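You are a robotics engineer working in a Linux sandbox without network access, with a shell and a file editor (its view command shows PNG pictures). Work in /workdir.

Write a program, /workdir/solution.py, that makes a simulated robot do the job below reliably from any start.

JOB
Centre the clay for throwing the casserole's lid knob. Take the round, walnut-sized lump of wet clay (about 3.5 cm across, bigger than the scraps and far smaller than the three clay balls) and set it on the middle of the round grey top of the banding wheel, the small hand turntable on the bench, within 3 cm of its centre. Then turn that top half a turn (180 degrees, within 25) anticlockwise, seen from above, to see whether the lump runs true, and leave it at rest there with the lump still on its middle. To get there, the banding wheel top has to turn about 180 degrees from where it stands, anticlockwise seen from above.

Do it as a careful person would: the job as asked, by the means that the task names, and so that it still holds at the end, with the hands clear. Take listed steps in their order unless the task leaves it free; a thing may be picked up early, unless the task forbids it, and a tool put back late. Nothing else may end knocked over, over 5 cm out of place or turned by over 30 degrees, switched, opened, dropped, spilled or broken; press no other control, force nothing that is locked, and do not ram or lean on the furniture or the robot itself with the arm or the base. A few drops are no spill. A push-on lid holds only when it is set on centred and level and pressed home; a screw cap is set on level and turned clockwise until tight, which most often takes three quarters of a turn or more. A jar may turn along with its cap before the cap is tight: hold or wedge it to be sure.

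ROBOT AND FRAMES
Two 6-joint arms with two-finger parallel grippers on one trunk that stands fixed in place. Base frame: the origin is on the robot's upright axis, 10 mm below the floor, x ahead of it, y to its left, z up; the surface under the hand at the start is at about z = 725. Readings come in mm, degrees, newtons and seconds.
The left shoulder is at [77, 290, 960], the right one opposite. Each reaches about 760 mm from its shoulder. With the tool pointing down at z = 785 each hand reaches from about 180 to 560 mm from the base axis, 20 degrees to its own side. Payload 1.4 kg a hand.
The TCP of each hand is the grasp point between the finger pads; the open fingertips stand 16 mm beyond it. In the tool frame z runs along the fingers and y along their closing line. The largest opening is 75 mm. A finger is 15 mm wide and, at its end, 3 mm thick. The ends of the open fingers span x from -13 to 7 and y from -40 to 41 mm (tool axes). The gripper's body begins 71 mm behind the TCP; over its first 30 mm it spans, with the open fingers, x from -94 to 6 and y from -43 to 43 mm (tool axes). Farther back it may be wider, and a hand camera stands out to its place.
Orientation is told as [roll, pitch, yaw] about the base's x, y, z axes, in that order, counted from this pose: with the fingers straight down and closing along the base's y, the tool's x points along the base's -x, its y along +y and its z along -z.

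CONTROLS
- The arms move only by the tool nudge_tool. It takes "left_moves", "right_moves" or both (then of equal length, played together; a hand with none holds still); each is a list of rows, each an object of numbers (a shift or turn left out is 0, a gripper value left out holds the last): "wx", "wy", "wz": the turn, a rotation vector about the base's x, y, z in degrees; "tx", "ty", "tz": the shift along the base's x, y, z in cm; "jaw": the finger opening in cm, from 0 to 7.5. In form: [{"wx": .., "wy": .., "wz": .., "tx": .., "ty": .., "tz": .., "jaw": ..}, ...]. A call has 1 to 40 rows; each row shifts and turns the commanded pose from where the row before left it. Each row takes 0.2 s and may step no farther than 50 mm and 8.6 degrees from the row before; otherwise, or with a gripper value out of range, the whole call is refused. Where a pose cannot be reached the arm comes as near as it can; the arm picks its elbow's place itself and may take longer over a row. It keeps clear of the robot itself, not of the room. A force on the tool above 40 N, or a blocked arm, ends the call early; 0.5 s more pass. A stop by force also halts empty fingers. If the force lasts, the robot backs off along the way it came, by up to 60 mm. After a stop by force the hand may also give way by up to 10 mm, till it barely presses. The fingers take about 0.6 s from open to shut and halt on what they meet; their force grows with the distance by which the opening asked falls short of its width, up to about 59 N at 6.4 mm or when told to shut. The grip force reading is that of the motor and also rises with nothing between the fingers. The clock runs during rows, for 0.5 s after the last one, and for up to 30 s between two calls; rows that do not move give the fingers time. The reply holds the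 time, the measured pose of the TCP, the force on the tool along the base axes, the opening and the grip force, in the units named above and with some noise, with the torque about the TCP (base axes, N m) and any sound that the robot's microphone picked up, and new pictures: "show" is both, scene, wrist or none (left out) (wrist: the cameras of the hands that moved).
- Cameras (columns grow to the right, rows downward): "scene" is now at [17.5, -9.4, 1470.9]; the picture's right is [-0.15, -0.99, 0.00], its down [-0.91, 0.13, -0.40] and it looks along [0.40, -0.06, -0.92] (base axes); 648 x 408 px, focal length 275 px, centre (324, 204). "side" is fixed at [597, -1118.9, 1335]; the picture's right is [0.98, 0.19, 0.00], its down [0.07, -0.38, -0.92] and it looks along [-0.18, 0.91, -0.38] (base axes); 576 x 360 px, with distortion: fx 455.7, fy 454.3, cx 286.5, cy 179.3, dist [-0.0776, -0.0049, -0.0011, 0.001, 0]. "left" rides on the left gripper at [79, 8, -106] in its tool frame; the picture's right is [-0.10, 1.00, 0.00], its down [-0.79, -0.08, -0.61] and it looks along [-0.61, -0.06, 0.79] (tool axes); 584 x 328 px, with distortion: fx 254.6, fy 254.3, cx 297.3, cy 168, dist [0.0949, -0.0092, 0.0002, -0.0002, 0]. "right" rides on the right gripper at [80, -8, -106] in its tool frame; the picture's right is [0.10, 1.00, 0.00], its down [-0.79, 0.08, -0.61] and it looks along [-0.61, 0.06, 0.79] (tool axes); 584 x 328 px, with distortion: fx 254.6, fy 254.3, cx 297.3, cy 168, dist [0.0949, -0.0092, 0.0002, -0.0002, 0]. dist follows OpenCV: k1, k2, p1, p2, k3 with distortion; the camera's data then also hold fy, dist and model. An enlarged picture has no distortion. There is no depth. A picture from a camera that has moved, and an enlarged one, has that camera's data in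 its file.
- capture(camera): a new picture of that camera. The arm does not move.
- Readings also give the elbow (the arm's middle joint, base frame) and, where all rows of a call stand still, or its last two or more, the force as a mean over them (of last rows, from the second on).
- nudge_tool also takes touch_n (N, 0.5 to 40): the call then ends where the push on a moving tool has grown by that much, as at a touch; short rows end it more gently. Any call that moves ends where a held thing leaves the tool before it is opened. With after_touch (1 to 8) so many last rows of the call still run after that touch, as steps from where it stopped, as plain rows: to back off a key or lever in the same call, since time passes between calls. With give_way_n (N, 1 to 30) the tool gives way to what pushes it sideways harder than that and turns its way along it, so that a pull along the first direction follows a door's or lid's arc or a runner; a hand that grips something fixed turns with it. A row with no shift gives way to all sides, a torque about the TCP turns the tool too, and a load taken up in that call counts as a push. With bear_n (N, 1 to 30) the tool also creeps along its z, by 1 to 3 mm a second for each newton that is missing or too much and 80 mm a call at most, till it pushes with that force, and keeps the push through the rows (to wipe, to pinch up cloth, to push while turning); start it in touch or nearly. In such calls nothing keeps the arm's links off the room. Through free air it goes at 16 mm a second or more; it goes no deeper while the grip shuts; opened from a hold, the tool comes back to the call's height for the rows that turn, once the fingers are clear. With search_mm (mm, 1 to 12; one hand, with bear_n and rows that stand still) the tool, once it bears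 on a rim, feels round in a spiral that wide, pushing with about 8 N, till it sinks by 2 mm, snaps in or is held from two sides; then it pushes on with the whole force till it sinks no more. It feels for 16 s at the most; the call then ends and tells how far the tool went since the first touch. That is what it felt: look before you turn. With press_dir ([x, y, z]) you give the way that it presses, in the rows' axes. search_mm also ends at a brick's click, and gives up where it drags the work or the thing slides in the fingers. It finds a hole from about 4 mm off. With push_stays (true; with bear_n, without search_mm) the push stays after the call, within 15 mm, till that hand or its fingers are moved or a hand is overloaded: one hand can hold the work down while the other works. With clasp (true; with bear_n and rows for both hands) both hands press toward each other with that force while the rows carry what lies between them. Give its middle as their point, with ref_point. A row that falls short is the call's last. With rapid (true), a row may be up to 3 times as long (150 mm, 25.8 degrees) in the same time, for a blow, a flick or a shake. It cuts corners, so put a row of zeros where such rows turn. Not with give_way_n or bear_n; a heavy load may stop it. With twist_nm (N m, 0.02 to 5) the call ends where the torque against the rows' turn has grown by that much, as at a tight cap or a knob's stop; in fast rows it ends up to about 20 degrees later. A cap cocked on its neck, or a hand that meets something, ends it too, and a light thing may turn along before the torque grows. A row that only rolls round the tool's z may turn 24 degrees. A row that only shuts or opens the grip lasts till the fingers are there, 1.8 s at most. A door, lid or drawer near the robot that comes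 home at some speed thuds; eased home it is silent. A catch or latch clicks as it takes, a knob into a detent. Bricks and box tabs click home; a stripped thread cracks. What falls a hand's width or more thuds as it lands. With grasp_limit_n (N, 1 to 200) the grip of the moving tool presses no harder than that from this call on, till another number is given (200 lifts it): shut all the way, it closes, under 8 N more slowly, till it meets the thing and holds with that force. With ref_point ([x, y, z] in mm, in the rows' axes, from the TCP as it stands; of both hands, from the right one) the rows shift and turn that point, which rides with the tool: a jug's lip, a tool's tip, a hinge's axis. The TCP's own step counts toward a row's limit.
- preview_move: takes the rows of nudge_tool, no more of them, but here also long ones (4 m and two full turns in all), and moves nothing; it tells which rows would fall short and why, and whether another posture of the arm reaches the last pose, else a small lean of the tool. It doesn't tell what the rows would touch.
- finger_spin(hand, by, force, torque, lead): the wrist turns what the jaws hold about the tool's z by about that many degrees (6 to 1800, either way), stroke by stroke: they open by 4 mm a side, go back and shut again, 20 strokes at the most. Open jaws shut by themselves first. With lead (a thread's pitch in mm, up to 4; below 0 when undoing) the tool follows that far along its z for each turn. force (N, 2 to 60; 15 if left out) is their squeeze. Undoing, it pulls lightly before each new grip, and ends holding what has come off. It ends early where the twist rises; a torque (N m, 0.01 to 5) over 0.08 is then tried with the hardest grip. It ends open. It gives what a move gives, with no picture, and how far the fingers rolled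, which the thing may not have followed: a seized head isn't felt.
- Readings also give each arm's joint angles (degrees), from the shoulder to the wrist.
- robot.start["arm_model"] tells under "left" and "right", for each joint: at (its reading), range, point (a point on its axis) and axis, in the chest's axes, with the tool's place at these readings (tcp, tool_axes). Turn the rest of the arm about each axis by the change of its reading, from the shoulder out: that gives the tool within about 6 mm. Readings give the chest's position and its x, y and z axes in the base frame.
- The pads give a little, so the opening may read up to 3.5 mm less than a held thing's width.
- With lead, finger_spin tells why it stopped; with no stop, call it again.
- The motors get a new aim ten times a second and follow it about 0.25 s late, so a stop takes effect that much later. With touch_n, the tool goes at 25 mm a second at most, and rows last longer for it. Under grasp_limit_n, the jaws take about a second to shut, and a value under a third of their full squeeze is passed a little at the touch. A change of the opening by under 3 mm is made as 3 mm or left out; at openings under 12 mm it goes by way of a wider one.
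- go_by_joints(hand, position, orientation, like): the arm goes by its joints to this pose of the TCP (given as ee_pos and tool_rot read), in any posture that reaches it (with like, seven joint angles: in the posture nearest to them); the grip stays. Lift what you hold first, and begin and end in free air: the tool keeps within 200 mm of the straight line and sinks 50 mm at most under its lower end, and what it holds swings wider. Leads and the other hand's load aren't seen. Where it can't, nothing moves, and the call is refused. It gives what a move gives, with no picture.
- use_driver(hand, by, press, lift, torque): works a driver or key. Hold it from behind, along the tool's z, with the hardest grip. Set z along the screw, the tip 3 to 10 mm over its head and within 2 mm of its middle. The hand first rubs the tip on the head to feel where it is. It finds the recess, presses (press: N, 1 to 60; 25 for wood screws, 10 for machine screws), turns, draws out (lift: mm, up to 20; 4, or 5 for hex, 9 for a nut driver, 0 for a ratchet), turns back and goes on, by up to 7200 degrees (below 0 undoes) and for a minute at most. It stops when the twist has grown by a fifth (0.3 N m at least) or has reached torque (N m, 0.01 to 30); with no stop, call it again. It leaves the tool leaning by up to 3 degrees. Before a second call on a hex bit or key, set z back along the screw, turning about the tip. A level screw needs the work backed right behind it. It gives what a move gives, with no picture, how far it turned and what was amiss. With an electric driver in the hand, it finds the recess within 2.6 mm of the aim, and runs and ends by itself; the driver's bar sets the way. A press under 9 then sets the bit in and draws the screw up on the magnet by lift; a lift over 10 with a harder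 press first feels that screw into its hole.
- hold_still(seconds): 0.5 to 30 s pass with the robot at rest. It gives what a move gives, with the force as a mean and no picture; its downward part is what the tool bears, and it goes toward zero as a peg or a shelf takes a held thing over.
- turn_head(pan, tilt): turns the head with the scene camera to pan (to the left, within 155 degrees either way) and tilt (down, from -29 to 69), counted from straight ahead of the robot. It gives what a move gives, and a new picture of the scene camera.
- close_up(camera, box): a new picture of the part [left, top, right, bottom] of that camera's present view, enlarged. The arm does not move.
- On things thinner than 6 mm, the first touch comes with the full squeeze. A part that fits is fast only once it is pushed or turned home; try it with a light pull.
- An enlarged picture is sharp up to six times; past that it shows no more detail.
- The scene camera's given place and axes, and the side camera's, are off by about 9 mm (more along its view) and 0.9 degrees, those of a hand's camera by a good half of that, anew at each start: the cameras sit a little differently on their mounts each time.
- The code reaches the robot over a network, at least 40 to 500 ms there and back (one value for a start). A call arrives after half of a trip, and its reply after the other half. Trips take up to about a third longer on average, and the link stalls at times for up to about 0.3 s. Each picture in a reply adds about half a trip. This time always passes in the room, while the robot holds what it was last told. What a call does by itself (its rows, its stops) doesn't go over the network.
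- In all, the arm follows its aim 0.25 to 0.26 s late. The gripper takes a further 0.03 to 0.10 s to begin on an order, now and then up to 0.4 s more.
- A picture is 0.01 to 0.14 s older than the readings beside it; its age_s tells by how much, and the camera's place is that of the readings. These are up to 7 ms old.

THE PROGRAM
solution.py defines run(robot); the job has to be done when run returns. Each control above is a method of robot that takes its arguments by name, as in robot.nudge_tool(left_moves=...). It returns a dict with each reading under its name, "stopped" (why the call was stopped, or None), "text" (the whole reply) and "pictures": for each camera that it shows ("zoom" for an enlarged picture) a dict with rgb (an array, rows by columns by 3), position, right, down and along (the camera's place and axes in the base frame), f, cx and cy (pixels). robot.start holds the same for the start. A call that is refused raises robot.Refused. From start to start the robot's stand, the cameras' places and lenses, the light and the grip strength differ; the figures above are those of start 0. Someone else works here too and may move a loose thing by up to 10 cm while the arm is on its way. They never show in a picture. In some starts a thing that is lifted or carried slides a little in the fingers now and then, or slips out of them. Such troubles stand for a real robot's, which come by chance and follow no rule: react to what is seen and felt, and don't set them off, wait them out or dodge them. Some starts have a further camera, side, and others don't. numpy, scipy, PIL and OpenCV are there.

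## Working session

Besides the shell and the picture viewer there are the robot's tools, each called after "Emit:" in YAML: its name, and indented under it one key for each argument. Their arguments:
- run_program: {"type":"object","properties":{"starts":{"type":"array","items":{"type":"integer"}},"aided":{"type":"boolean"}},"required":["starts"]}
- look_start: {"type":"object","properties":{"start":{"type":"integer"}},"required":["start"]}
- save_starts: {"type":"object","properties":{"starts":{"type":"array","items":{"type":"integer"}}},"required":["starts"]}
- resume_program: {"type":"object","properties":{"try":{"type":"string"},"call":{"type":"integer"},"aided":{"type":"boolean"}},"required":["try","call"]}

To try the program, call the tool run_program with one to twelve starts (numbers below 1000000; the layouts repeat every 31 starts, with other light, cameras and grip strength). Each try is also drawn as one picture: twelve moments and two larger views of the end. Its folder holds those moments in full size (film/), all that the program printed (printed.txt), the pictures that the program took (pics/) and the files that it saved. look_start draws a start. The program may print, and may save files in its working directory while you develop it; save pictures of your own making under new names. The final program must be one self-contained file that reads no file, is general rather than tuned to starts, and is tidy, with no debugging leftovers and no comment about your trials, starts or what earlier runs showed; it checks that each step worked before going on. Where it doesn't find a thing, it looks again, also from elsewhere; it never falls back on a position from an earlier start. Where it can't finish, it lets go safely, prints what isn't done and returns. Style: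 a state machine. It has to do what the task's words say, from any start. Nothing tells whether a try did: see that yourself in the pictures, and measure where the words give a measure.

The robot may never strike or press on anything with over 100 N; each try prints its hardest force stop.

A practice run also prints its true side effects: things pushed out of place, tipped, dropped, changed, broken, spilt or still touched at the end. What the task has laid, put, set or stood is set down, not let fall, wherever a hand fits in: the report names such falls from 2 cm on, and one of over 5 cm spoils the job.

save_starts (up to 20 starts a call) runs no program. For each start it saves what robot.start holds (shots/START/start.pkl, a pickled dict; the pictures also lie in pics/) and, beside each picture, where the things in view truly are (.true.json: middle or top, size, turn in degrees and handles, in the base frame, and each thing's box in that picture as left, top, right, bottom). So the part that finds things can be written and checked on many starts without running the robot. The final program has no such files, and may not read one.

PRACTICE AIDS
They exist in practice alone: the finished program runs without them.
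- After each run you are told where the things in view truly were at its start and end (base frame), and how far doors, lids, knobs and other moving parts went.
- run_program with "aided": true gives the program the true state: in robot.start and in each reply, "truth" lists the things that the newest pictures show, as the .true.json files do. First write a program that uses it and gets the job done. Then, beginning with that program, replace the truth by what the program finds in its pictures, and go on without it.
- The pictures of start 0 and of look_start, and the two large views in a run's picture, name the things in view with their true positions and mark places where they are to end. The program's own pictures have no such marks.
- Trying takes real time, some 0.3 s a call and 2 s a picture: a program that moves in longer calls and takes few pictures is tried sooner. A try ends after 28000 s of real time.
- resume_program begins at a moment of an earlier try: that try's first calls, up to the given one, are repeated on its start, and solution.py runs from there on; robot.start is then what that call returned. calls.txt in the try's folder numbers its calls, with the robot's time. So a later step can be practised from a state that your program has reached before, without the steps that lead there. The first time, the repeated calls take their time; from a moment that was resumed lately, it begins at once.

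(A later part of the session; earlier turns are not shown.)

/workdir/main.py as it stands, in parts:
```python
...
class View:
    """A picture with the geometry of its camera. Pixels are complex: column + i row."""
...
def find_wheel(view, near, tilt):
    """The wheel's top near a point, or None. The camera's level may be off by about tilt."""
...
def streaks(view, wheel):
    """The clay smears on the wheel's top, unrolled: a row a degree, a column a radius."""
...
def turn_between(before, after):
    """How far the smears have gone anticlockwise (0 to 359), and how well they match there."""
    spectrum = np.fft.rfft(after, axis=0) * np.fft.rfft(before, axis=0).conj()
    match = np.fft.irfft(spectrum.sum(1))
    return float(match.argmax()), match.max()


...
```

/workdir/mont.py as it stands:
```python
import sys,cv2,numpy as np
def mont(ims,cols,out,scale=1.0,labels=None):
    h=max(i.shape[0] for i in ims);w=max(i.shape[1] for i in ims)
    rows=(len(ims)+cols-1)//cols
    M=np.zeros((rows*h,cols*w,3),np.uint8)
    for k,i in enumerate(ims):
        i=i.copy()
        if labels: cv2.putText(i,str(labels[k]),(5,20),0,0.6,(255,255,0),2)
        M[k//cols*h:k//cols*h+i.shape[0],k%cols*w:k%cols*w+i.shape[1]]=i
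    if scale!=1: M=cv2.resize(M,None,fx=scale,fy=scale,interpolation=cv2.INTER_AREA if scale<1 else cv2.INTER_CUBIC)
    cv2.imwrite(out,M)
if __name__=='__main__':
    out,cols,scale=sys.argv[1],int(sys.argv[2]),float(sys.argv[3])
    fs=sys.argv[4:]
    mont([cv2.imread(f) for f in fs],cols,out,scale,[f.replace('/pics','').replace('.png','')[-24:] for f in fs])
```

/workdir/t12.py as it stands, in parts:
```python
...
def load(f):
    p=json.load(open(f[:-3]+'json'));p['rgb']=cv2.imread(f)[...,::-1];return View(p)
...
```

Emit:
run_program:
  starts: [11017,11036,12094,13028,14023,15017,16012,17006,18030,19023,20016,21045]

```text
start 11017: the program ran to its end; ended at 147 s after 129 calls; force stops 0; side effects: none; picture: runs/028_start11017/film.png
truly, at the start (base frame, mm): small clay lump middle [618.0, 255.0, 730.0]; banding wheel top [420.0, -146.0, 798.0], turned 177.0 degrees; banding wheel top middle [420.0, -146.0, 789.0], turned to -0.0 degrees (shut 0.0, open 360.0); banding wheel middle [420.0, -146.0, 742.0], turned 177.0 degrees; muddy round sponge middle [498.0, 285.0, 728.0]; wet clay dab middle [457.0, 351.0, 729.0]; middle-sized clay ball middle [569.0, 64.0, 748.0]; pointed wooden rib middle [565.0, 229.0, 720.0], turned -83.0 degrees; top bench drawer middle [418.0, -79.0, 576.0], slid to 0.0 (shut 0.0, open 360.0); dry clay scrap middle [663.0, 298.0, 723.0], turned 16.0 degrees; square wooden rib middle [634.0, 348.0, 719.0], turned -83.0 degrees; dry clay scrap middle [676.0, 284.0, 721.0], turned -60.0 degrees; small clay ball middle [689.0, 53.0, 745.0]; wet clay scrap middle [671.0, 330.0, 721.0]; wet clay scrap middle [694.0, 280.0, 724.0]; wet clay scrap middle [687.0, 304.0, 726.0]
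truly, at the end (base frame, mm): small clay lump middle [420.0, -148.0, 811.0]; banding wheel top [420.0, -146.0, 798.0], turned -6.0 degrees; banding wheel top middle [420.0, -146.0, 789.0], turned to 177.3 degrees (shut 0.0, open 360.0); dry clay scrap middle [333.0, -509.0, 719.0], turned -83.0 degrees; dry clay scrap middle [382.0, -503.0, 722.0], turned -83.0 degrees; plaster block middle [405.0, -602.0, 734.0], turned -83.0 degrees; wet clay dab middle [457.0, 351.0, 729.0]; muddy round sponge middle [498.0, 285.0, 728.0]; kitchen scale tare button middle [583.0, -510.0, 736.0], slid to -0.0 (shut 0.0, open 2.0); dry clay crumb middle [463.0, 541.0, 644.0], turned -63.0 degrees; muddy loop tool middle [435.0, -772.0, 724.0], turned -83.0 degrees; dry clay crumb middle [460.0, 571.0, 639.0], turned -83.0 degrees; dry clay crumb middle [489.0, 457.0, 638.0], turned -73.0 degrees; wet clay casserole middle [599.0, 631.0, 765.0]; dry clay crumb middle [530.0, 465.0, 638.0], turned -13.0 degrees; dry clay crumb middle [541.0, 445.0, 638.0], turned 17.0 degrees
truly, parts that move: banding wheel top turns from 0 (shut) to 360 (open) degrees: -0 at the start, -1.7 to 177.3 on the way, 177.3 at the end; top bench drawer slides from 0 (shut) to 360 (open) mm: 0 at the start, 0 to 0 on the way, 0 at the end; kitchen scale tare button slides from 0 (shut) to 2 (open) mm: -0 at the start, -0 to -0 on the way, -0 at the end; middle bench drawer slides from 0 (shut) to 360 (open) mm: 0 at the start, 0 to 0 on the way, 0 at the end
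The lump is 2 mm off the middle, the top at 177 degrees.
Done.

start 11036: the program ran to its end; ended at 202 s after 168 calls; force stops 0; side effects: none; picture: runs/028_start11036/film.png
truly, at the start (base frame, mm): small clay lump middle [655.0, 177.0, 731.0]; banding wheel top [404.0, -193.0, 798.0], turned 169.0 degrees; banding wheel top middle [404.0, -193.0, 790.0], turned to -0.0 degrees (shut 0.0, open 360.0); banding wheel middle [404.0, -193.0, 742.0], turned 169.0 degrees; muddy round sponge middle [540.0, 223.0, 729.0]; wet clay dab middle [508.0, 294.0, 730.0]; middle-sized clay ball middle [580.0, -5.0, 748.0]; pointed wooden rib middle [599.0, 158.0, 720.0], turned -91.0 degrees; top bench drawer middle [412.0, -126.0, 577.0], slid to 0.0 (shut 0.0, open 360.0); small clay ball middle [697.0, -33.0, 745.0]
truly, at the end (base frame, mm): small clay lump middle [403.0, -200.0, 812.0]; banding wheel top [404.0, -193.0, 798.0], turned -12.0 degrees; banding wheel top middle [404.0, -193.0, 790.0], turned to 179.1 degrees (shut 0.0, open 360.0); dry clay scrap middle [318.0, -542.0, 723.0], turned -91.0 degrees; plaster block middle [327.0, -643.0, 734.0], turned -91.0 degrees; kitchen scale tare button middle [516.0, -576.0, 736.0], slid to -0.0 (shut 0.0, open 2.0); wet clay dab middle [508.0, 294.0, 730.0]; kitchen scale middle [599.0, -516.0, 726.0], turned -87.0 degrees; muddy loop tool middle [333.0, -816.0, 725.0], turned -91.0 degrees; banding wheel middle [404.0, -193.0, 742.0], turned 169.0 degrees; dry clay crumb middle [540.0, 481.0, 645.0], turned -71.0 degrees; dry clay crumb middle [541.0, 512.0, 639.0], turned -91.0 degrees; muddy round sponge middle [540.0, 223.0, 729.0]
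truly, parts that move: banding wheel top turns from 0 (shut) to 360 (open) degrees: -0 at the start, -0.2 to 179.1 on the way, 179.1 at the end; top bench drawer slides from 0 (shut) to 360 (open) mm: 0 at the start, 0 to 0 on the way, 0 at the end; kitchen scale tare button slides from 0 (shut) to 2 (open) mm: -0 at the start, -0 to -0 on the way, -0 at the end
Setback in turn: the top does not follow the fingers
The lump is 6 mm off the middle, the top at 179 degrees.
Done.

start 12094: the program ran to its end; ended at 139 s after 123 calls; force stops 0; side effects: none; picture: runs/028_start12094/film.png
truly, at the start (base frame, mm): small clay lump middle [599.0, 278.0, 726.0]; banding wheel top [395.0, -120.0, 793.0], turned 176.0 degrees; banding wheel top middle [395.0, -120.0, 785.0], turned to -0.0 degrees (shut 0.0, open 360.0); muddy round sponge middle [479.0, 309.0, 724.0]; middle-sized clay ball middle [547.0, 87.0, 743.0]; banding wheel middle [395.0, -120.0, 737.0], turned 176.0 degrees; wet clay dab middle [439.0, 376.0, 725.0]; pointed wooden rib middle [546.0, 252.0, 715.0], turned -84.0 degrees; small clay ball middle [666.0, 74.0, 740.0]; dry clay scrap middle [645.0, 320.0, 719.0], turned 15.0 degrees; square wooden rib middle [617.0, 370.0, 715.0], turned -84.0 degrees; dry clay scrap middle [658.0, 305.0, 717.0], turned -61.0 degrees; wet clay scrap middle [675.0, 301.0, 719.0]; wet clay scrap middle [668.0, 326.0, 721.0]; wet clay scrap middle [653.0, 352.0, 717.0]; dry clay scrap middle [667.0, 346.0, 716.0], turned -93.0 degrees
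truly, at the end (base frame, mm): small clay lump middle [389.0, -113.0, 807.0]; banding wheel top [395.0, -120.0, 793.0], turned -7.0 degrees; banding wheel top middle [395.0, -120.0, 785.0], turned to 177.4 degrees (shut 0.0, open 360.0); dry clay scrap middle [351.0, -476.0, 718.0], turned -84.0 degrees; plaster block middle [373.0, -576.0, 729.0], turned -84.0 degrees; wet clay dab middle [439.0, 376.0, 725.0]; kitchen scale tare button middle [551.0, -487.0, 731.0], slid to -0.0 (shut 0.0, open 2.0); muddy round sponge middle [479.0, 309.0, 724.0]; muddy loop tool middle [399.0, -747.0, 719.0], turned -84.0 degrees; dry clay crumb middle [449.0, 566.0, 640.0], turned -64.0 degrees; dry clay crumb middle [473.0, 482.0, 634.0], turned -74.0 degrees; dry clay crumb middle [446.0, 596.0, 634.0], turned -84.0 degrees; wet clay casserole middle [586.0, 654.0, 760.0]; kitchen scale middle [627.0, -418.0, 721.0], turned -80.0 degrees; dry clay crumb middle [514.0, 489.0, 633.0], turned -14.0 degrees; dry clay crumb middle [525.0, 468.0, 634.0], turned 16.0 degrees
truly, parts that move: banding wheel top turns from 0 (shut) to 360 (open) degrees: -0 at the start, -0 to 177.5 on the way, 177.4 at the end; top bench drawer slides from 0 (shut) to 360 (open) mm: 0 at the start, 0 to 0 on the way, 0 at the end; kitchen scale tare button slides from 0 (shut) to 2 (open) mm: -0 at the start, -0 to -0 on the way, -0 at the end
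The lump is 11 mm off the middle, the top at 177 degrees.
Done.

start 13028: the program ran to its end; ended at 149 s after 131 calls; force stops 0; side effects: none; picture: runs/028_start13028/film.png
truly, at the start (base frame, mm): small clay lump middle [705.0, 196.0, 734.0]; banding wheel top [440.0, -163.0, 801.0], turned 167.0 degrees; banding wheel top middle [440.0, -163.0, 793.0], turned to -0.0 degrees (shut 0.0, open 360.0); banding wheel middle [440.0, -163.0, 745.0], turned 167.0 degrees; wet clay dab middle [563.0, 319.0, 733.0]; muddy round sponge middle [592.0, 247.0, 732.0]; pointed wooden rib middle [649.0, 179.0, 723.0], turned -93.0 degrees; middle-sized clay ball middle [623.0, 17.0, 751.0]; top bench drawer middle [450.0, -97.0, 580.0], slid to 0.0 (shut 0.0, open 360.0); dry clay scrap middle [340.0, -508.0, 726.0], turned -93.0 degrees
truly, at the end (base frame, mm): small clay lump middle [441.0, -161.0, 815.0]; banding wheel top [440.0, -163.0, 801.0], turned -15.0 degrees; banding wheel top middle [440.0, -163.0, 793.0], turned to 178.0 degrees (shut 0.0, open 360.0); dry clay scrap middle [340.0, -508.0, 726.0], turned -93.0 degrees; dry clay scrap middle [290.0, -505.0, 722.0], turned -93.0 degrees; plaster block middle [345.0, -610.0, 737.0], turned -93.0 degrees; kitchen scale tare button middle [536.0, -550.0, 740.0], slid to -0.0 (shut 0.0, open 2.0); muddy loop tool middle [344.0, -783.0, 728.0], turned -93.0 degrees; wet clay dab middle [563.0, 319.0, 733.0]; kitchen scale middle [621.0, -494.0, 729.0], turned -89.0 degrees; banding wheel middle [440.0, -163.0, 745.0], turned 167.0 degrees
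truly, parts that move: banding wheel top turns from 0 (shut) to 360 (open) degrees: -0 at the start, -0 to 178 on the way, 178 at the end; top bench drawer slides from 0 (shut) to 360 (open) mm: 0 at the start, 0 to 0 on the way, 0 at the end; kitchen scale tare button slides from 0 (shut) to 2 (open) mm: -0 at the start, -0 to -0 on the way, -0 at the end; middle bench drawer slides from 0 (shut) to 360 (open) mm: 0 at the start, 0 to 0 on the way, 0 at the end
The lump is 4 mm off the middle, the top at 178 degrees.
Done.

start 14023: the program ran to its end; ended at 121 s after 110 calls; force stops 0; side effects: none; picture: runs/028_start14023/film.png
truly, at the start (base frame, mm): small clay lump middle [680.0, 165.0, 733.0]; banding wheel top [415.0, -194.0, 800.0], turned 167.0 degrees; banding wheel top middle [415.0, -194.0, 792.0], turned to -0.0 degrees (shut 0.0, open 360.0); banding wheel middle [415.0, -194.0, 744.0], turned 167.0 degrees; middle-sized clay ball middle [598.0, -14.0, 750.0]; top bench drawer middle [425.0, -128.0, 579.0], slid to 0.0 (shut 0.0, open 360.0); muddy round sponge middle [567.0, 216.0, 731.0]; wet clay dab middle [538.0, 288.0, 732.0]
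truly, at the end (base frame, mm): small clay lump middle [410.0, -196.0, 814.0]; banding wheel top [415.0, -194.0, 800.0], turned -16.0 degrees; banding wheel top middle [415.0, -194.0, 792.0], turned to 176.8 degrees (shut 0.0, open 360.0); dry clay scrap middle [315.0, -539.0, 725.0], turned -93.0 degrees; dry clay scrap middle [265.0, -536.0, 721.0], turned -93.0 degrees; plaster block middle [320.0, -641.0, 736.0], turned -93.0 degrees; kitchen scale tare button middle [511.0, -581.0, 738.0], slid to -0.0 (shut 0.0, open 2.0); wet clay dab middle [538.0, 288.0, 732.0]; kitchen scale middle [596.0, -525.0, 728.0], turned -89.0 degrees; banding wheel middle [415.0, -194.0, 744.0], turned 167.0 degrees; muddy loop tool middle [319.0, -814.0, 727.0], turned -93.0 degrees
truly, parts that move: banding wheel top turns from 0 (shut) to 360 (open) degrees: -0 at the start, -1.5 to 176.8 on the way, 176.8 at the end; top bench drawer slides from 0 (shut) to 360 (open) mm: 0 at the start, 0 to 0 on the way, 0 at the end; kitchen scale tare button slides from 0 (shut) to 2 (open) mm: -0 at the start, -0 to -0 on the way, -0 at the end; middle bench drawer slides from 0 (shut) to 360 (open) mm: 0 at the start, 0 to 0 on the way, 0 at the end
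The lump is 6 mm off the middle, the top at 177 degrees.
Done.

start 15017: the program ran to its end; ended at 145 s after 108 calls; force stops 0; side effects: none; picture: runs/028_start15017/film.png
truly, at the start (base frame, mm): small clay lump middle [646.0, 244.0, 726.0]; banding wheel top [402.0, -131.0, 794.0], turned 170.0 degrees; banding wheel top middle [402.0, -131.0, 785.0], turned to -0.0 degrees (shut 0.0, open 360.0); banding wheel middle [402.0, -131.0, 738.0], turned 170.0 degrees; muddy round sponge middle [530.0, 287.0, 724.0]; middle-sized clay ball middle [575.0, 60.0, 744.0]; wet clay dab middle [497.0, 357.0, 726.0]; pointed wooden rib middle [590.0, 223.0, 716.0], turned -90.0 degrees; top bench drawer middle [408.0, -64.0, 572.0], slid to 0.0 (shut 0.0, open 360.0); small clay ball middle [692.0, 34.0, 741.0]; dry clay scrap middle [695.0, 281.0, 719.0], turned 9.0 degrees; square wooden rib middle [673.0, 334.0, 715.0], turned -90.0 degrees; dry clay scrap middle [707.0, 265.0, 717.0], turned -66.0 degrees; wet clay scrap middle [724.0, 260.0, 720.0]; wet clay scrap middle [719.0, 285.0, 722.0]; wet clay scrap middle [707.0, 312.0, 718.0]
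truly, at the end (base frame, mm): small clay lump middle [404.0, -131.0, 807.0]; banding wheel top [402.0, -131.0, 794.0], turned -12.0 degrees; banding wheel top middle [402.0, -131.0, 785.0], turned to 177.8 degrees (shut 0.0, open 360.0); plaster block middle [334.0, -583.0, 730.0], turned -90.0 degrees; kitchen scale tare button middle [521.0, -512.0, 732.0], slid to -0.0 (shut 0.0, open 2.0); wet clay dab middle [497.0, 357.0, 726.0]; muddy loop tool middle [344.0, -755.0, 720.0], turned -90.0 degrees; muddy round sponge middle [530.0, 287.0, 724.0]; kitchen scale middle [603.0, -451.0, 722.0], turned -86.0 degrees; dry clay crumb middle [525.0, 546.0, 640.0], turned -70.0 degrees; dry clay crumb middle [541.0, 459.0, 634.0], turned -80.0 degrees; dry clay crumb middle [525.0, 576.0, 635.0], turned -90.0 degrees
truly, parts that move: banding wheel top turns from 0 (shut) to 360 (open) degrees: -0 at the start, -0 to 177.8 on the way, 177.8 at the end; top bench drawer slides from 0 (shut) to 360 (open) mm: 0 at the start, 0 to 0 on the way, 0 at the end; kitchen scale tare button slides from 0 (shut) to 2 (open) mm: -0 at the start, -0 to -0 on the way, -0 at the end
The lump is 3 mm off the middle, the top at 178 degrees.
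Done.

start 16012: the program ran to its end; ended at 130 s after 99 calls; force stops 0; side effects: none; picture: runs/028_start16012/film.png
truly, at the start (base frame, mm): small clay lump middle [648.0, 204.0, 722.0]; banding wheel top [395.0, -165.0, 789.0], turned 169.0 degrees; banding wheel top middle [395.0, -165.0, 781.0], turned to -0.0 degrees (shut 0.0, open 360.0); banding wheel middle [395.0, -165.0, 733.0], turned 169.0 degrees; muddy round sponge middle [533.0, 250.0, 720.0]; wet clay dab middle [502.0, 321.0, 721.0]; pointed wooden rib middle [592.0, 185.0, 711.0], turned -91.0 degrees; middle-sized clay ball middle [572.0, 22.0, 739.0]; square wooden rib middle [677.0, 294.0, 711.0], turned -91.0 degrees; dry clay scrap middle [699.0, 240.0, 715.0], turned 8.0 degrees; dry clay scrap middle [710.0, 224.0, 713.0], turned -68.0 degrees; wet clay scrap middle [711.0, 271.0, 713.0]; wet clay scrap middle [723.0, 243.0, 717.0]; dry clay crumb middle [549.0, 422.0, 630.0], turned -81.0 degrees; wet clay scrap middle [726.0, 218.0, 716.0]; small clay ball middle [689.0, -7.0, 736.0]
truly, at the end (base frame, mm): small clay lump middle [396.0, -175.0, 803.0]; banding wheel top [395.0, -165.0, 789.0], turned -12.0 degrees; banding wheel top middle [395.0, -165.0, 781.0], turned to 179.8 degrees (shut 0.0, open 360.0); dry clay scrap middle [307.0, -513.0, 714.0], turned -91.0 degrees; plaster block middle [316.0, -615.0, 725.0], turned -91.0 degrees; kitchen scale tare button middle [505.0, -548.0, 727.0], slid to -0.0 (shut 0.0, open 2.0); wet clay dab middle [502.0, 321.0, 721.0]; kitchen scale middle [588.0, -489.0, 717.0], turned -87.0 degrees; muddy loop tool middle [321.0, -788.0, 716.0], turned -91.0 degrees; muddy round sponge middle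 [533.0, 250.0, 720.0]; banding wheel middle [395.0, -165.0, 733.0], turned 169.0 degrees; dry clay crumb middle [535.0, 509.0, 636.0], turned -71.0 degrees
truly, parts that move: banding wheel top turns from 0 (shut) to 360 (open) degrees: -0 at the start, -0 to 179.8 on the way, 179.8 at the end; kitchen scale tare button slides from 0 (shut) to 2 (open) mm: -0 at the start, -0 to -0 on the way, -0 at the end
The lump is 10 mm off the middle, the top at 180 degrees.
Done.

start 17006: the program ran to its end; ended at 136 s after 119 calls; force stops 0; side effects: none; picture: runs/028_start17006/film.png
truly, at the start (base frame, mm): small clay lump middle [685.0, 227.0, 727.0]; banding wheel top [464.0, -162.0, 794.0], turned 174.0 degrees; banding wheel top middle [464.0, -162.0, 786.0], turned to -0.0 degrees (shut 0.0, open 360.0); banding wheel middle [464.0, -162.0, 738.0], turned 174.0 degrees; muddy round sponge middle [566.0, 263.0, 725.0]; wet clay dab middle [529.0, 331.0, 726.0]; middle-sized clay ball middle [625.0, 39.0, 744.0]; pointed wooden rib middle [630.0, 203.0, 716.0], turned -86.0 degrees
truly, at the end (base frame, mm): small clay lump middle [475.0, -161.0, 808.0]; banding wheel top [464.0, -162.0, 794.0], turned -9.0 degrees; banding wheel top middle [464.0, -162.0, 786.0], turned to 177.5 degrees (shut 0.0, open 360.0); dry clay scrap middle [356.0, -520.0, 715.0], turned -86.0 degrees; dry clay scrap middle [406.0, -516.0, 719.0], turned -86.0 degrees; plaster block middle [423.0, -617.0, 730.0], turned -86.0 degrees; wet clay dab middle [529.0, 331.0, 726.0]; kitchen scale tare button middle [606.0, -535.0, 732.0], slid to -0.0 (shut 0.0, open 2.0); muddy round sponge middle [566.0, 263.0, 725.0]; muddy loop tool middle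 [443.0, -789.0, 721.0], turned -86.0 degrees; dry clay crumb middle [546.0, 521.0, 641.0], turned -66.0 degrees
truly, parts that move: banding wheel top turns from 0 (shut) to 360 (open) degrees: -0 at the start, -0 to 177.5 on the way, 177.5 at the end; kitchen scale tare button slides from 0 (shut) to 2 (open) mm: -0 at the start, -0 to -0 on the way, -0 at the end; top bench drawer slides from 0 (shut) to 360 (open) mm: 0 at the start, 0 to 0 on the way, 0 at the end
The lump is 10 mm off the middle, the top at 178 degrees.
Done.

start 18030: the program ran to its end; ended at 190 s after 147 calls; force stops 0; side effects: none; picture: runs/028_start18030/film.png
truly, at the start (base frame, mm): small clay lump middle [650.0, 124.0, 731.0]; banding wheel top [366.0, -221.0, 799.0], turned 164.0 degrees; banding wheel top middle [366.0, -221.0, 790.0], turned to -0.0 degrees (shut 0.0, open 360.0); banding wheel middle [366.0, -221.0, 743.0], turned 164.0 degrees; muddy round sponge middle [539.0, 180.0, 729.0]; wet clay dab middle [514.0, 254.0, 731.0]; middle-sized clay ball middle [559.0, -51.0, 749.0]; pointed wooden rib middle [592.0, 110.0, 721.0], turned -96.0 degrees
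truly, at the end (base frame, mm): small clay lump middle [362.0, -213.0, 812.0]; banding wheel top [366.0, -221.0, 799.0], turned -18.0 degrees; banding wheel top middle [366.0, -221.0, 790.0], turned to 178.3 degrees (shut 0.0, open 360.0); kitchen scale tare button middle [442.0, -613.0, 737.0], slid to -0.0 (shut 0.0, open 2.0); plaster block middle [248.0, -662.0, 735.0], turned -96.0 degrees; kitchen scale middle [530.0, -561.0, 727.0], turned -92.0 degrees; banding wheel middle [366.0, -221.0, 743.0], turned 164.0 degrees; wet clay dab middle [514.0, 254.0, 731.0]; dry clay crumb middle [564.0, 438.0, 645.0], turned -76.0 degrees; muddy loop tool middle [238.0, -835.0, 725.0], turned -96.0 degrees
truly, parts that move: banding wheel top turns from 0 (shut) to 360 (open) degrees: -0 at the start, -0 to 178.3 on the way, 178.3 at the end; kitchen scale tare button slides from 0 (shut) to 2 (open) mm: -0 at the start, -0 to -0 on the way, -0 at the end
The lump is 12 mm off the middle, the top at 178 degrees.
Done.

start 19023: the program ran to its end; ended at 122 s after 110 calls; force stops 0; side effects: none; picture: runs/028_start19023/film.png
truly, at the start (base frame, mm): small clay lump middle [683.0, 199.0, 726.0]; banding wheel top [422.0, -164.0, 793.0], turned 167.0 degrees; banding wheel top middle [422.0, -164.0, 784.0], turned to -0.0 degrees (shut 0.0, open 360.0); banding wheel middle [422.0, -164.0, 737.0], turned 167.0 degrees; wet clay dab middle [540.0, 320.0, 725.0]; muddy round sponge middle [569.0, 248.0, 723.0]; pointed wooden rib middle [626.0, 181.0, 715.0], turned -93.0 degrees; middle-sized clay ball middle [603.0, 19.0, 743.0]
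truly, at the end (base frame, mm): small clay lump middle [419.0, -161.0, 806.0]; banding wheel top [422.0, -164.0, 793.0], turned -12.0 degrees; banding wheel top middle [422.0, -164.0, 784.0], turned to 181.0 degrees (shut 0.0, open 360.0); dry clay scrap middle [326.0, -510.0, 717.0], turned -93.0 degrees; dry clay scrap middle [276.0, -507.0, 714.0], turned -93.0 degrees; plaster block middle [332.0, -612.0, 729.0], turned -93.0 degrees; kitchen scale tare button middle [522.0, -550.0, 731.0], slid to -0.0 (shut 0.0, open 2.0); wet clay dab middle [540.0, 320.0, 725.0]; muddy loop tool middle [333.0, -784.0, 719.0], turned -93.0 degrees; kitchen scale middle [607.0, -493.0, 721.0], turned -89.0 degrees; banding wheel middle [422.0, -164.0, 737.0], turned 167.0 degrees
truly, parts that move: banding wheel top turns from 0 (shut) to 360 (open) degrees: -0 at the start, -0 to 181.1 on the way, 181 at the end; kitchen scale tare button slides from 0 (shut) to 2 (open) mm: -0 at the start, -0 to -0 on the way, -0 at the end; top bench drawer slides from 0 (shut) to 360 (open) mm: 0 at the start, 0 to 0 on the way, 0 at the end; middle bench drawer slides from 0 (shut) to 360 (open) mm: 0 at the start, 0 to 0 on the way, 0 at the end
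The lump is 6 mm off the middle, the top at 181 degrees.
Done.

start 20016: the program ran to its end; ended at 175 s after 125 calls; force stops 0; side effects: none; picture: runs/028_start20016/film.png
truly, at the start (base frame, mm): small clay lump middle [692.0, 157.0, 728.0]; banding wheel top [437.0, -210.0, 795.0], turned 168.0 degrees; banding wheel top middle [437.0, -210.0, 787.0], turned to -0.0 degrees (shut 0.0, open 360.0); banding wheel middle [437.0, -210.0, 739.0], turned 168.0 degrees; muddy round sponge middle [577.0, 204.0, 726.0]; wet clay dab middle [547.0, 275.0, 727.0]; middle-sized clay ball middle [615.0, -25.0, 745.0]; pointed wooden rib middle [636.0, 138.0, 717.0], turned -92.0 degrees
truly, at the end (base frame, mm): small clay lump middle [433.0, -212.0, 809.0]; banding wheel top [437.0, -210.0, 795.0], turned -14.0 degrees; banding wheel top middle [437.0, -210.0, 787.0], turned to 177.9 degrees (shut 0.0, open 360.0); dry clay scrap middle [296.0, -556.0, 716.0], turned -92.0 degrees; dry clay scrap middle [346.0, -557.0, 720.0], turned -92.0 degrees; plaster block middle [354.0, -659.0, 731.0], turned -92.0 degrees; kitchen scale tare button middle [543.0, -594.0, 733.0], slid to -0.0 (shut 0.0, open 2.0); banding wheel middle [437.0, -210.0, 739.0], turned 168.0 degrees; wet clay dab middle [547.0, 275.0, 727.0]; kitchen scale middle [627.0, -536.0, 723.0], turned -88.0 degrees; muddy loop tool middle [358.0, -832.0, 721.0], turned -92.0 degrees
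truly, parts that move: banding wheel top turns from 0 (shut) to 360 (open) degrees: -0 at the start, -0 to 177.9 on the way, 177.9 at the end; kitchen scale tare button slides from 0 (shut) to 2 (open) mm: -0 at the start, -0 to -0 on the way, -0 at the end; top bench drawer slides from 0 (shut) to 360 (open) mm: 0 at the start, 0 to 0 on the way, 0 at the end; middle bench drawer slides from 0 (shut) to 360 (open) mm: 0 at the start, 0 to 0 on the way, 0 at the end
The lump is 5 mm off the middle, the top at 178 degrees.
Done.

start 21045: the program ran to its end; ended at 114 s after 103 calls; force stops 0; side effects: none; picture: runs/028_start21045/film.png
truly, at the start (base frame, mm): small clay lump middle [679.0, 230.0, 724.0]; banding wheel top [433.0, -143.0, 792.0], turned 170.0 degrees; banding wheel top middle [433.0, -143.0, 783.0], turned to -0.0 degrees (shut 0.0, open 360.0); banding wheel middle [433.0, -143.0, 736.0], turned 170.0 degrees; muddy round sponge middle [564.0, 274.0, 722.0]; wet clay dab middle [531.0, 344.0, 724.0]; pointed wooden rib middle [624.0, 210.0, 714.0], turned -90.0 degrees; middle-sized clay ball middle [607.0, 46.0, 742.0]; top bench drawer middle [439.0, -77.0, 570.0], slid to 0.0 (shut 0.0, open 360.0)
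truly, at the end (base frame, mm): small clay lump middle [432.0, -143.0, 805.0]; banding wheel top [433.0, -143.0, 792.0], turned -12.0 degrees; banding wheel top middle [433.0, -143.0, 783.0], turned to 178.1 degrees (shut 0.0, open 360.0); dry clay scrap middle [351.0, -493.0, 716.0], turned -90.0 degrees; dry clay scrap middle [301.0, -492.0, 713.0], turned -90.0 degrees; plaster block middle [361.0, -594.0, 728.0], turned -90.0 degrees; kitchen scale tare button middle [549.0, -525.0, 730.0], slid to -0.0 (shut 0.0, open 2.0); wet clay dab middle [531.0, 344.0, 724.0]; muddy loop tool middle [369.0, -767.0, 718.0], turned -90.0 degrees; kitchen scale middle [631.0, -465.0, 720.0], turned -86.0 degrees; muddy round sponge middle [564.0, 274.0, 722.0]; banding wheel middle [433.0, -143.0, 736.0], turned 170.0 degrees
truly, parts that move: banding wheel top turns from 0 (shut) to 360 (open) degrees: -0 at the start, -0 to 178.1 on the way, 178.1 at the end; top bench drawer slides from 0 (shut) to 360 (open) mm: 0 at the start, 0 to 0 on the way, 0 at the end; kitchen scale tare button slides from 0 (shut) to 2 (open) mm: -0 at the start, -0 to -0 on the way, -0 at the end; middle bench drawer slides from 0 (shut) to 360 (open) mm: 0 at the start, 0 to 0 on the way, 0 at the end
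The lump is 3 mm off the middle, the top at 178 degrees.
Done.
```

```bash
cd /workdir && sed -n 85,170p runs/028_start11036/calls.txt | tr '\n' ';' ; echo; cat > t19.py <<'EOF'
from main import *
import json,glob
from mont import mont
np.set_printoptions(precision=0,suppress=True)
fs=sorted(glob.glob('runs/028_start11036/pics/*_zoom.png'))
def V(f):
    p=json.load(open(f[:-3]+'json'));im=cv2.imread(f);p['rgb']=im[...,::-1];return View(p),im
v,_=V(fs[1]);w=find_wheel(v,np.array([404.,-193,798]),1.0);s=streaks(v,w)
ims=[];lb=[]
for f in fs[-12:]:
    v,im=V(f);ims.append(im)
    a=turn_between(s,streaks(v,w)) if v.position[2]>1300 else (np.nan,np.nan)
    lb.append(f[-12:-9]+' %.0f %.2f'%a);print(lb[-1],v.position)
mont(ims,4,'v/a.png',0.55,lb)
EOF
python t19.py
```

```text
85 94.2 s nudge_tool;86 95.2 s nudge_tool;87 96.8 s nudge_tool;88 98.2 s hold_still;89 99.4 s nudge_tool;90 100.8 s hold_still;91 102.0 s nudge_tool;92 103.8 s nudge_tool;93 105.5 s nudge_tool;94 109.2 s nudge_tool;95 109.5 s close_up;96 115.4 s nudge_tool;97 118.4 s nudge_tool;98 118.6 s close_up;99 120.7 s nudge_tool;100 121.6 s nudge_tool;101 122.6 s nudge_tool;102 123.5 s nudge_tool;103 124.5 s nudge_tool;104 125.4 s nudge_tool;105 126.3 s nudge_tool;106 127.3 s nudge_tool;107 128.2 s nudge_tool;108 129.2 s nudge_tool;109 130.1 s nudge_tool;110 131.1 s nudge_tool;111 132.0 s nudge_tool;112 132.9 s nudge_tool;113 133.9 s nudge_tool;114 134.8 s nudge_tool;115 135.8 s nudge_tool;116 136.8 s nudge_tool;117 137.8 s nudge_tool;118 138.8 s nudge_tool;119 144.1 s nudge_tool;120 144.3 s close_up;121 145.9 s hold_still;122 147.2 s nudge_tool;123 148.4 s nudge_tool;124 150.1 s nudge_tool;125 151.9 s nudge_tool;126 154.2 s nudge_tool;127 154.4 s close_up;128 155.9 s nudge_tool;129 158.9 s nudge_tool;130 159.1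 s close_up;131 161.7 s nudge_tool;132 162.6 s nudge_tool;133 163.5 s nudge_tool;134 164.5 s nudge_tool;135 165.4 s nudge_tool;136 166.3 s nudge_tool;137 167.3 s nudge_tool;138 168.3 s nudge_tool;139 169.2 s nudge_tool;140 170.2 s nudge_tool;141 171.2 s nudge_tool;142 172.2 s nudge_tool;143 173.1 s nudge_tool;144 174.0 s nudge_tool;145 175.0 s nudge_tool;146 175.9 s nudge_tool;147 176.9 s nudge_tool;148 177.9 s nudge_tool;149 178.8 s nudge_tool;150 179.8 s nudge_tool;151 180.7 s nudge_tool;152 181.7 s nudge_tool;153 184.6 s nudge_tool;154 184.8 s close_up;155 186.5 s nudge_tool;156 186.7 s close_up;157 188.0 s nudge_tool;158 188.2 s close_up;159 189.3 s nudge_tool;160 189.5 s close_up;161 191.2 s nudge_tool;162 192.3 s nudge_tool;163 194.1 s nudge_tool;164 195.8 s nudge_tool;165 198.3 s nudge_tool;166 198.6 s close_up;167 201.5 s hold_still;168 201.7 s close_up;
080 nan nan [317. -44. 972.]
113 0 0.99 [  31.   -0. 1482.]
117 nan nan [ 300. -241. 1001.]
143 127 0.86 [  31.   -0. 1482.]
151 127 0.97 [  31.   -0. 1482.]
154 nan nan [ 302. -242. 1001.]
181 164 0.79 [  31.   -0. 1482.]
183 173 0.76 [  31.   -0. 1482.]
185 176 0.76 [  31.   -0. 1482.]
188 179 0.76 [  31.   -0. 1482.]
194 179 0.97 [  31.   -0. 1482.]
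197 179 0.97 [  31.   -0. 1482.]
```

View /workdir/v/a.png

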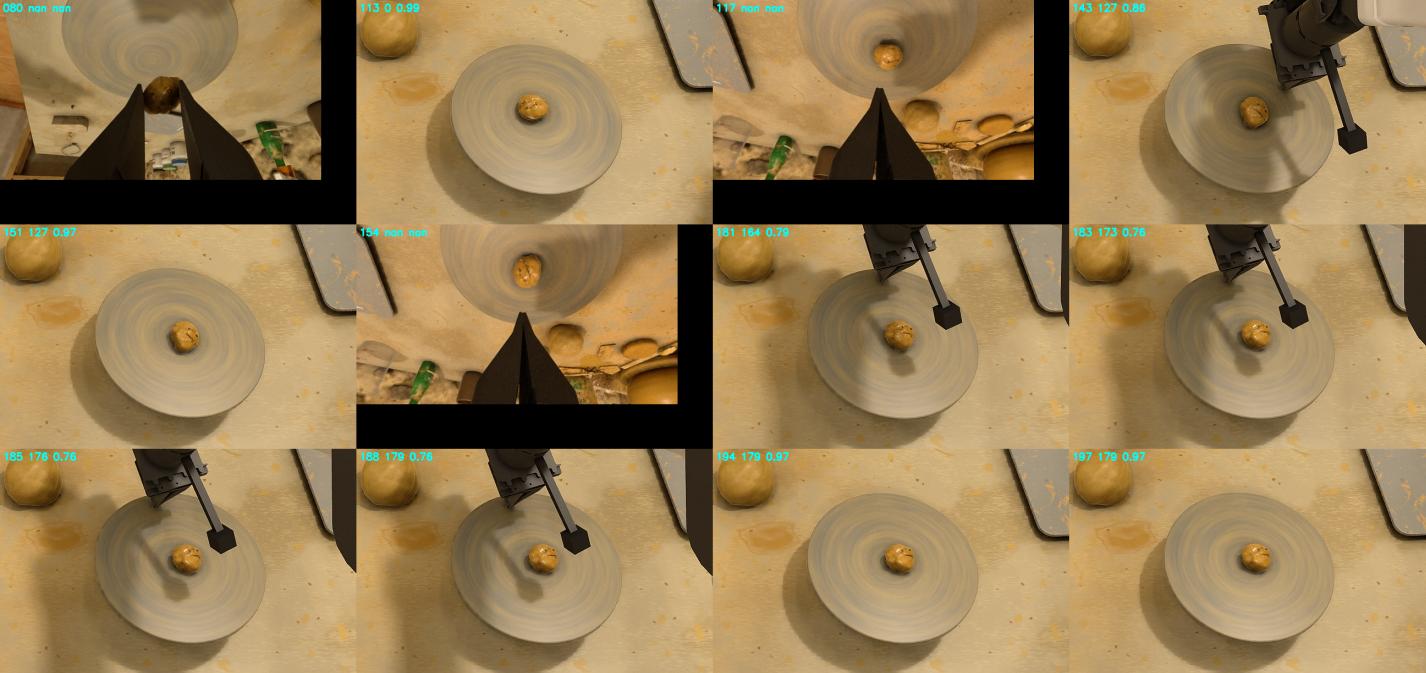

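```bash
cd /workdir && cmp solution.py runs/028_start21045/solution.py && echo identical; grep -nE "open\(|pickle|truth|start [0-9]|debug|TODO" solution.py; grep -n "print(" solution.py; grep -nE "^(import|from)" solution.py
```

```text
identical
712:            print(f"The lump is {offset:.0f} mm off the middle, the top at {self.turned:.0f} degrees.")
827:        print("Done.")
855:            print("Not done: the lump has not been set on the middle of the wheel.")
856:        print(f"Not done: the half turn; the top was last seen at {self.turned:.0f} degrees.")
867:            print(f"Setback in {state.__name__}: {trouble}")
6:from collections import namedtuple
7:from contextlib import suppress
9:import cv2
10:import numpy as np
11:from numpy.linalg import norm
12:from scipy import ndimage, signal
13:from scipy.optimize import least_squares
14:from scipy.spatial.transform import Rotation
```

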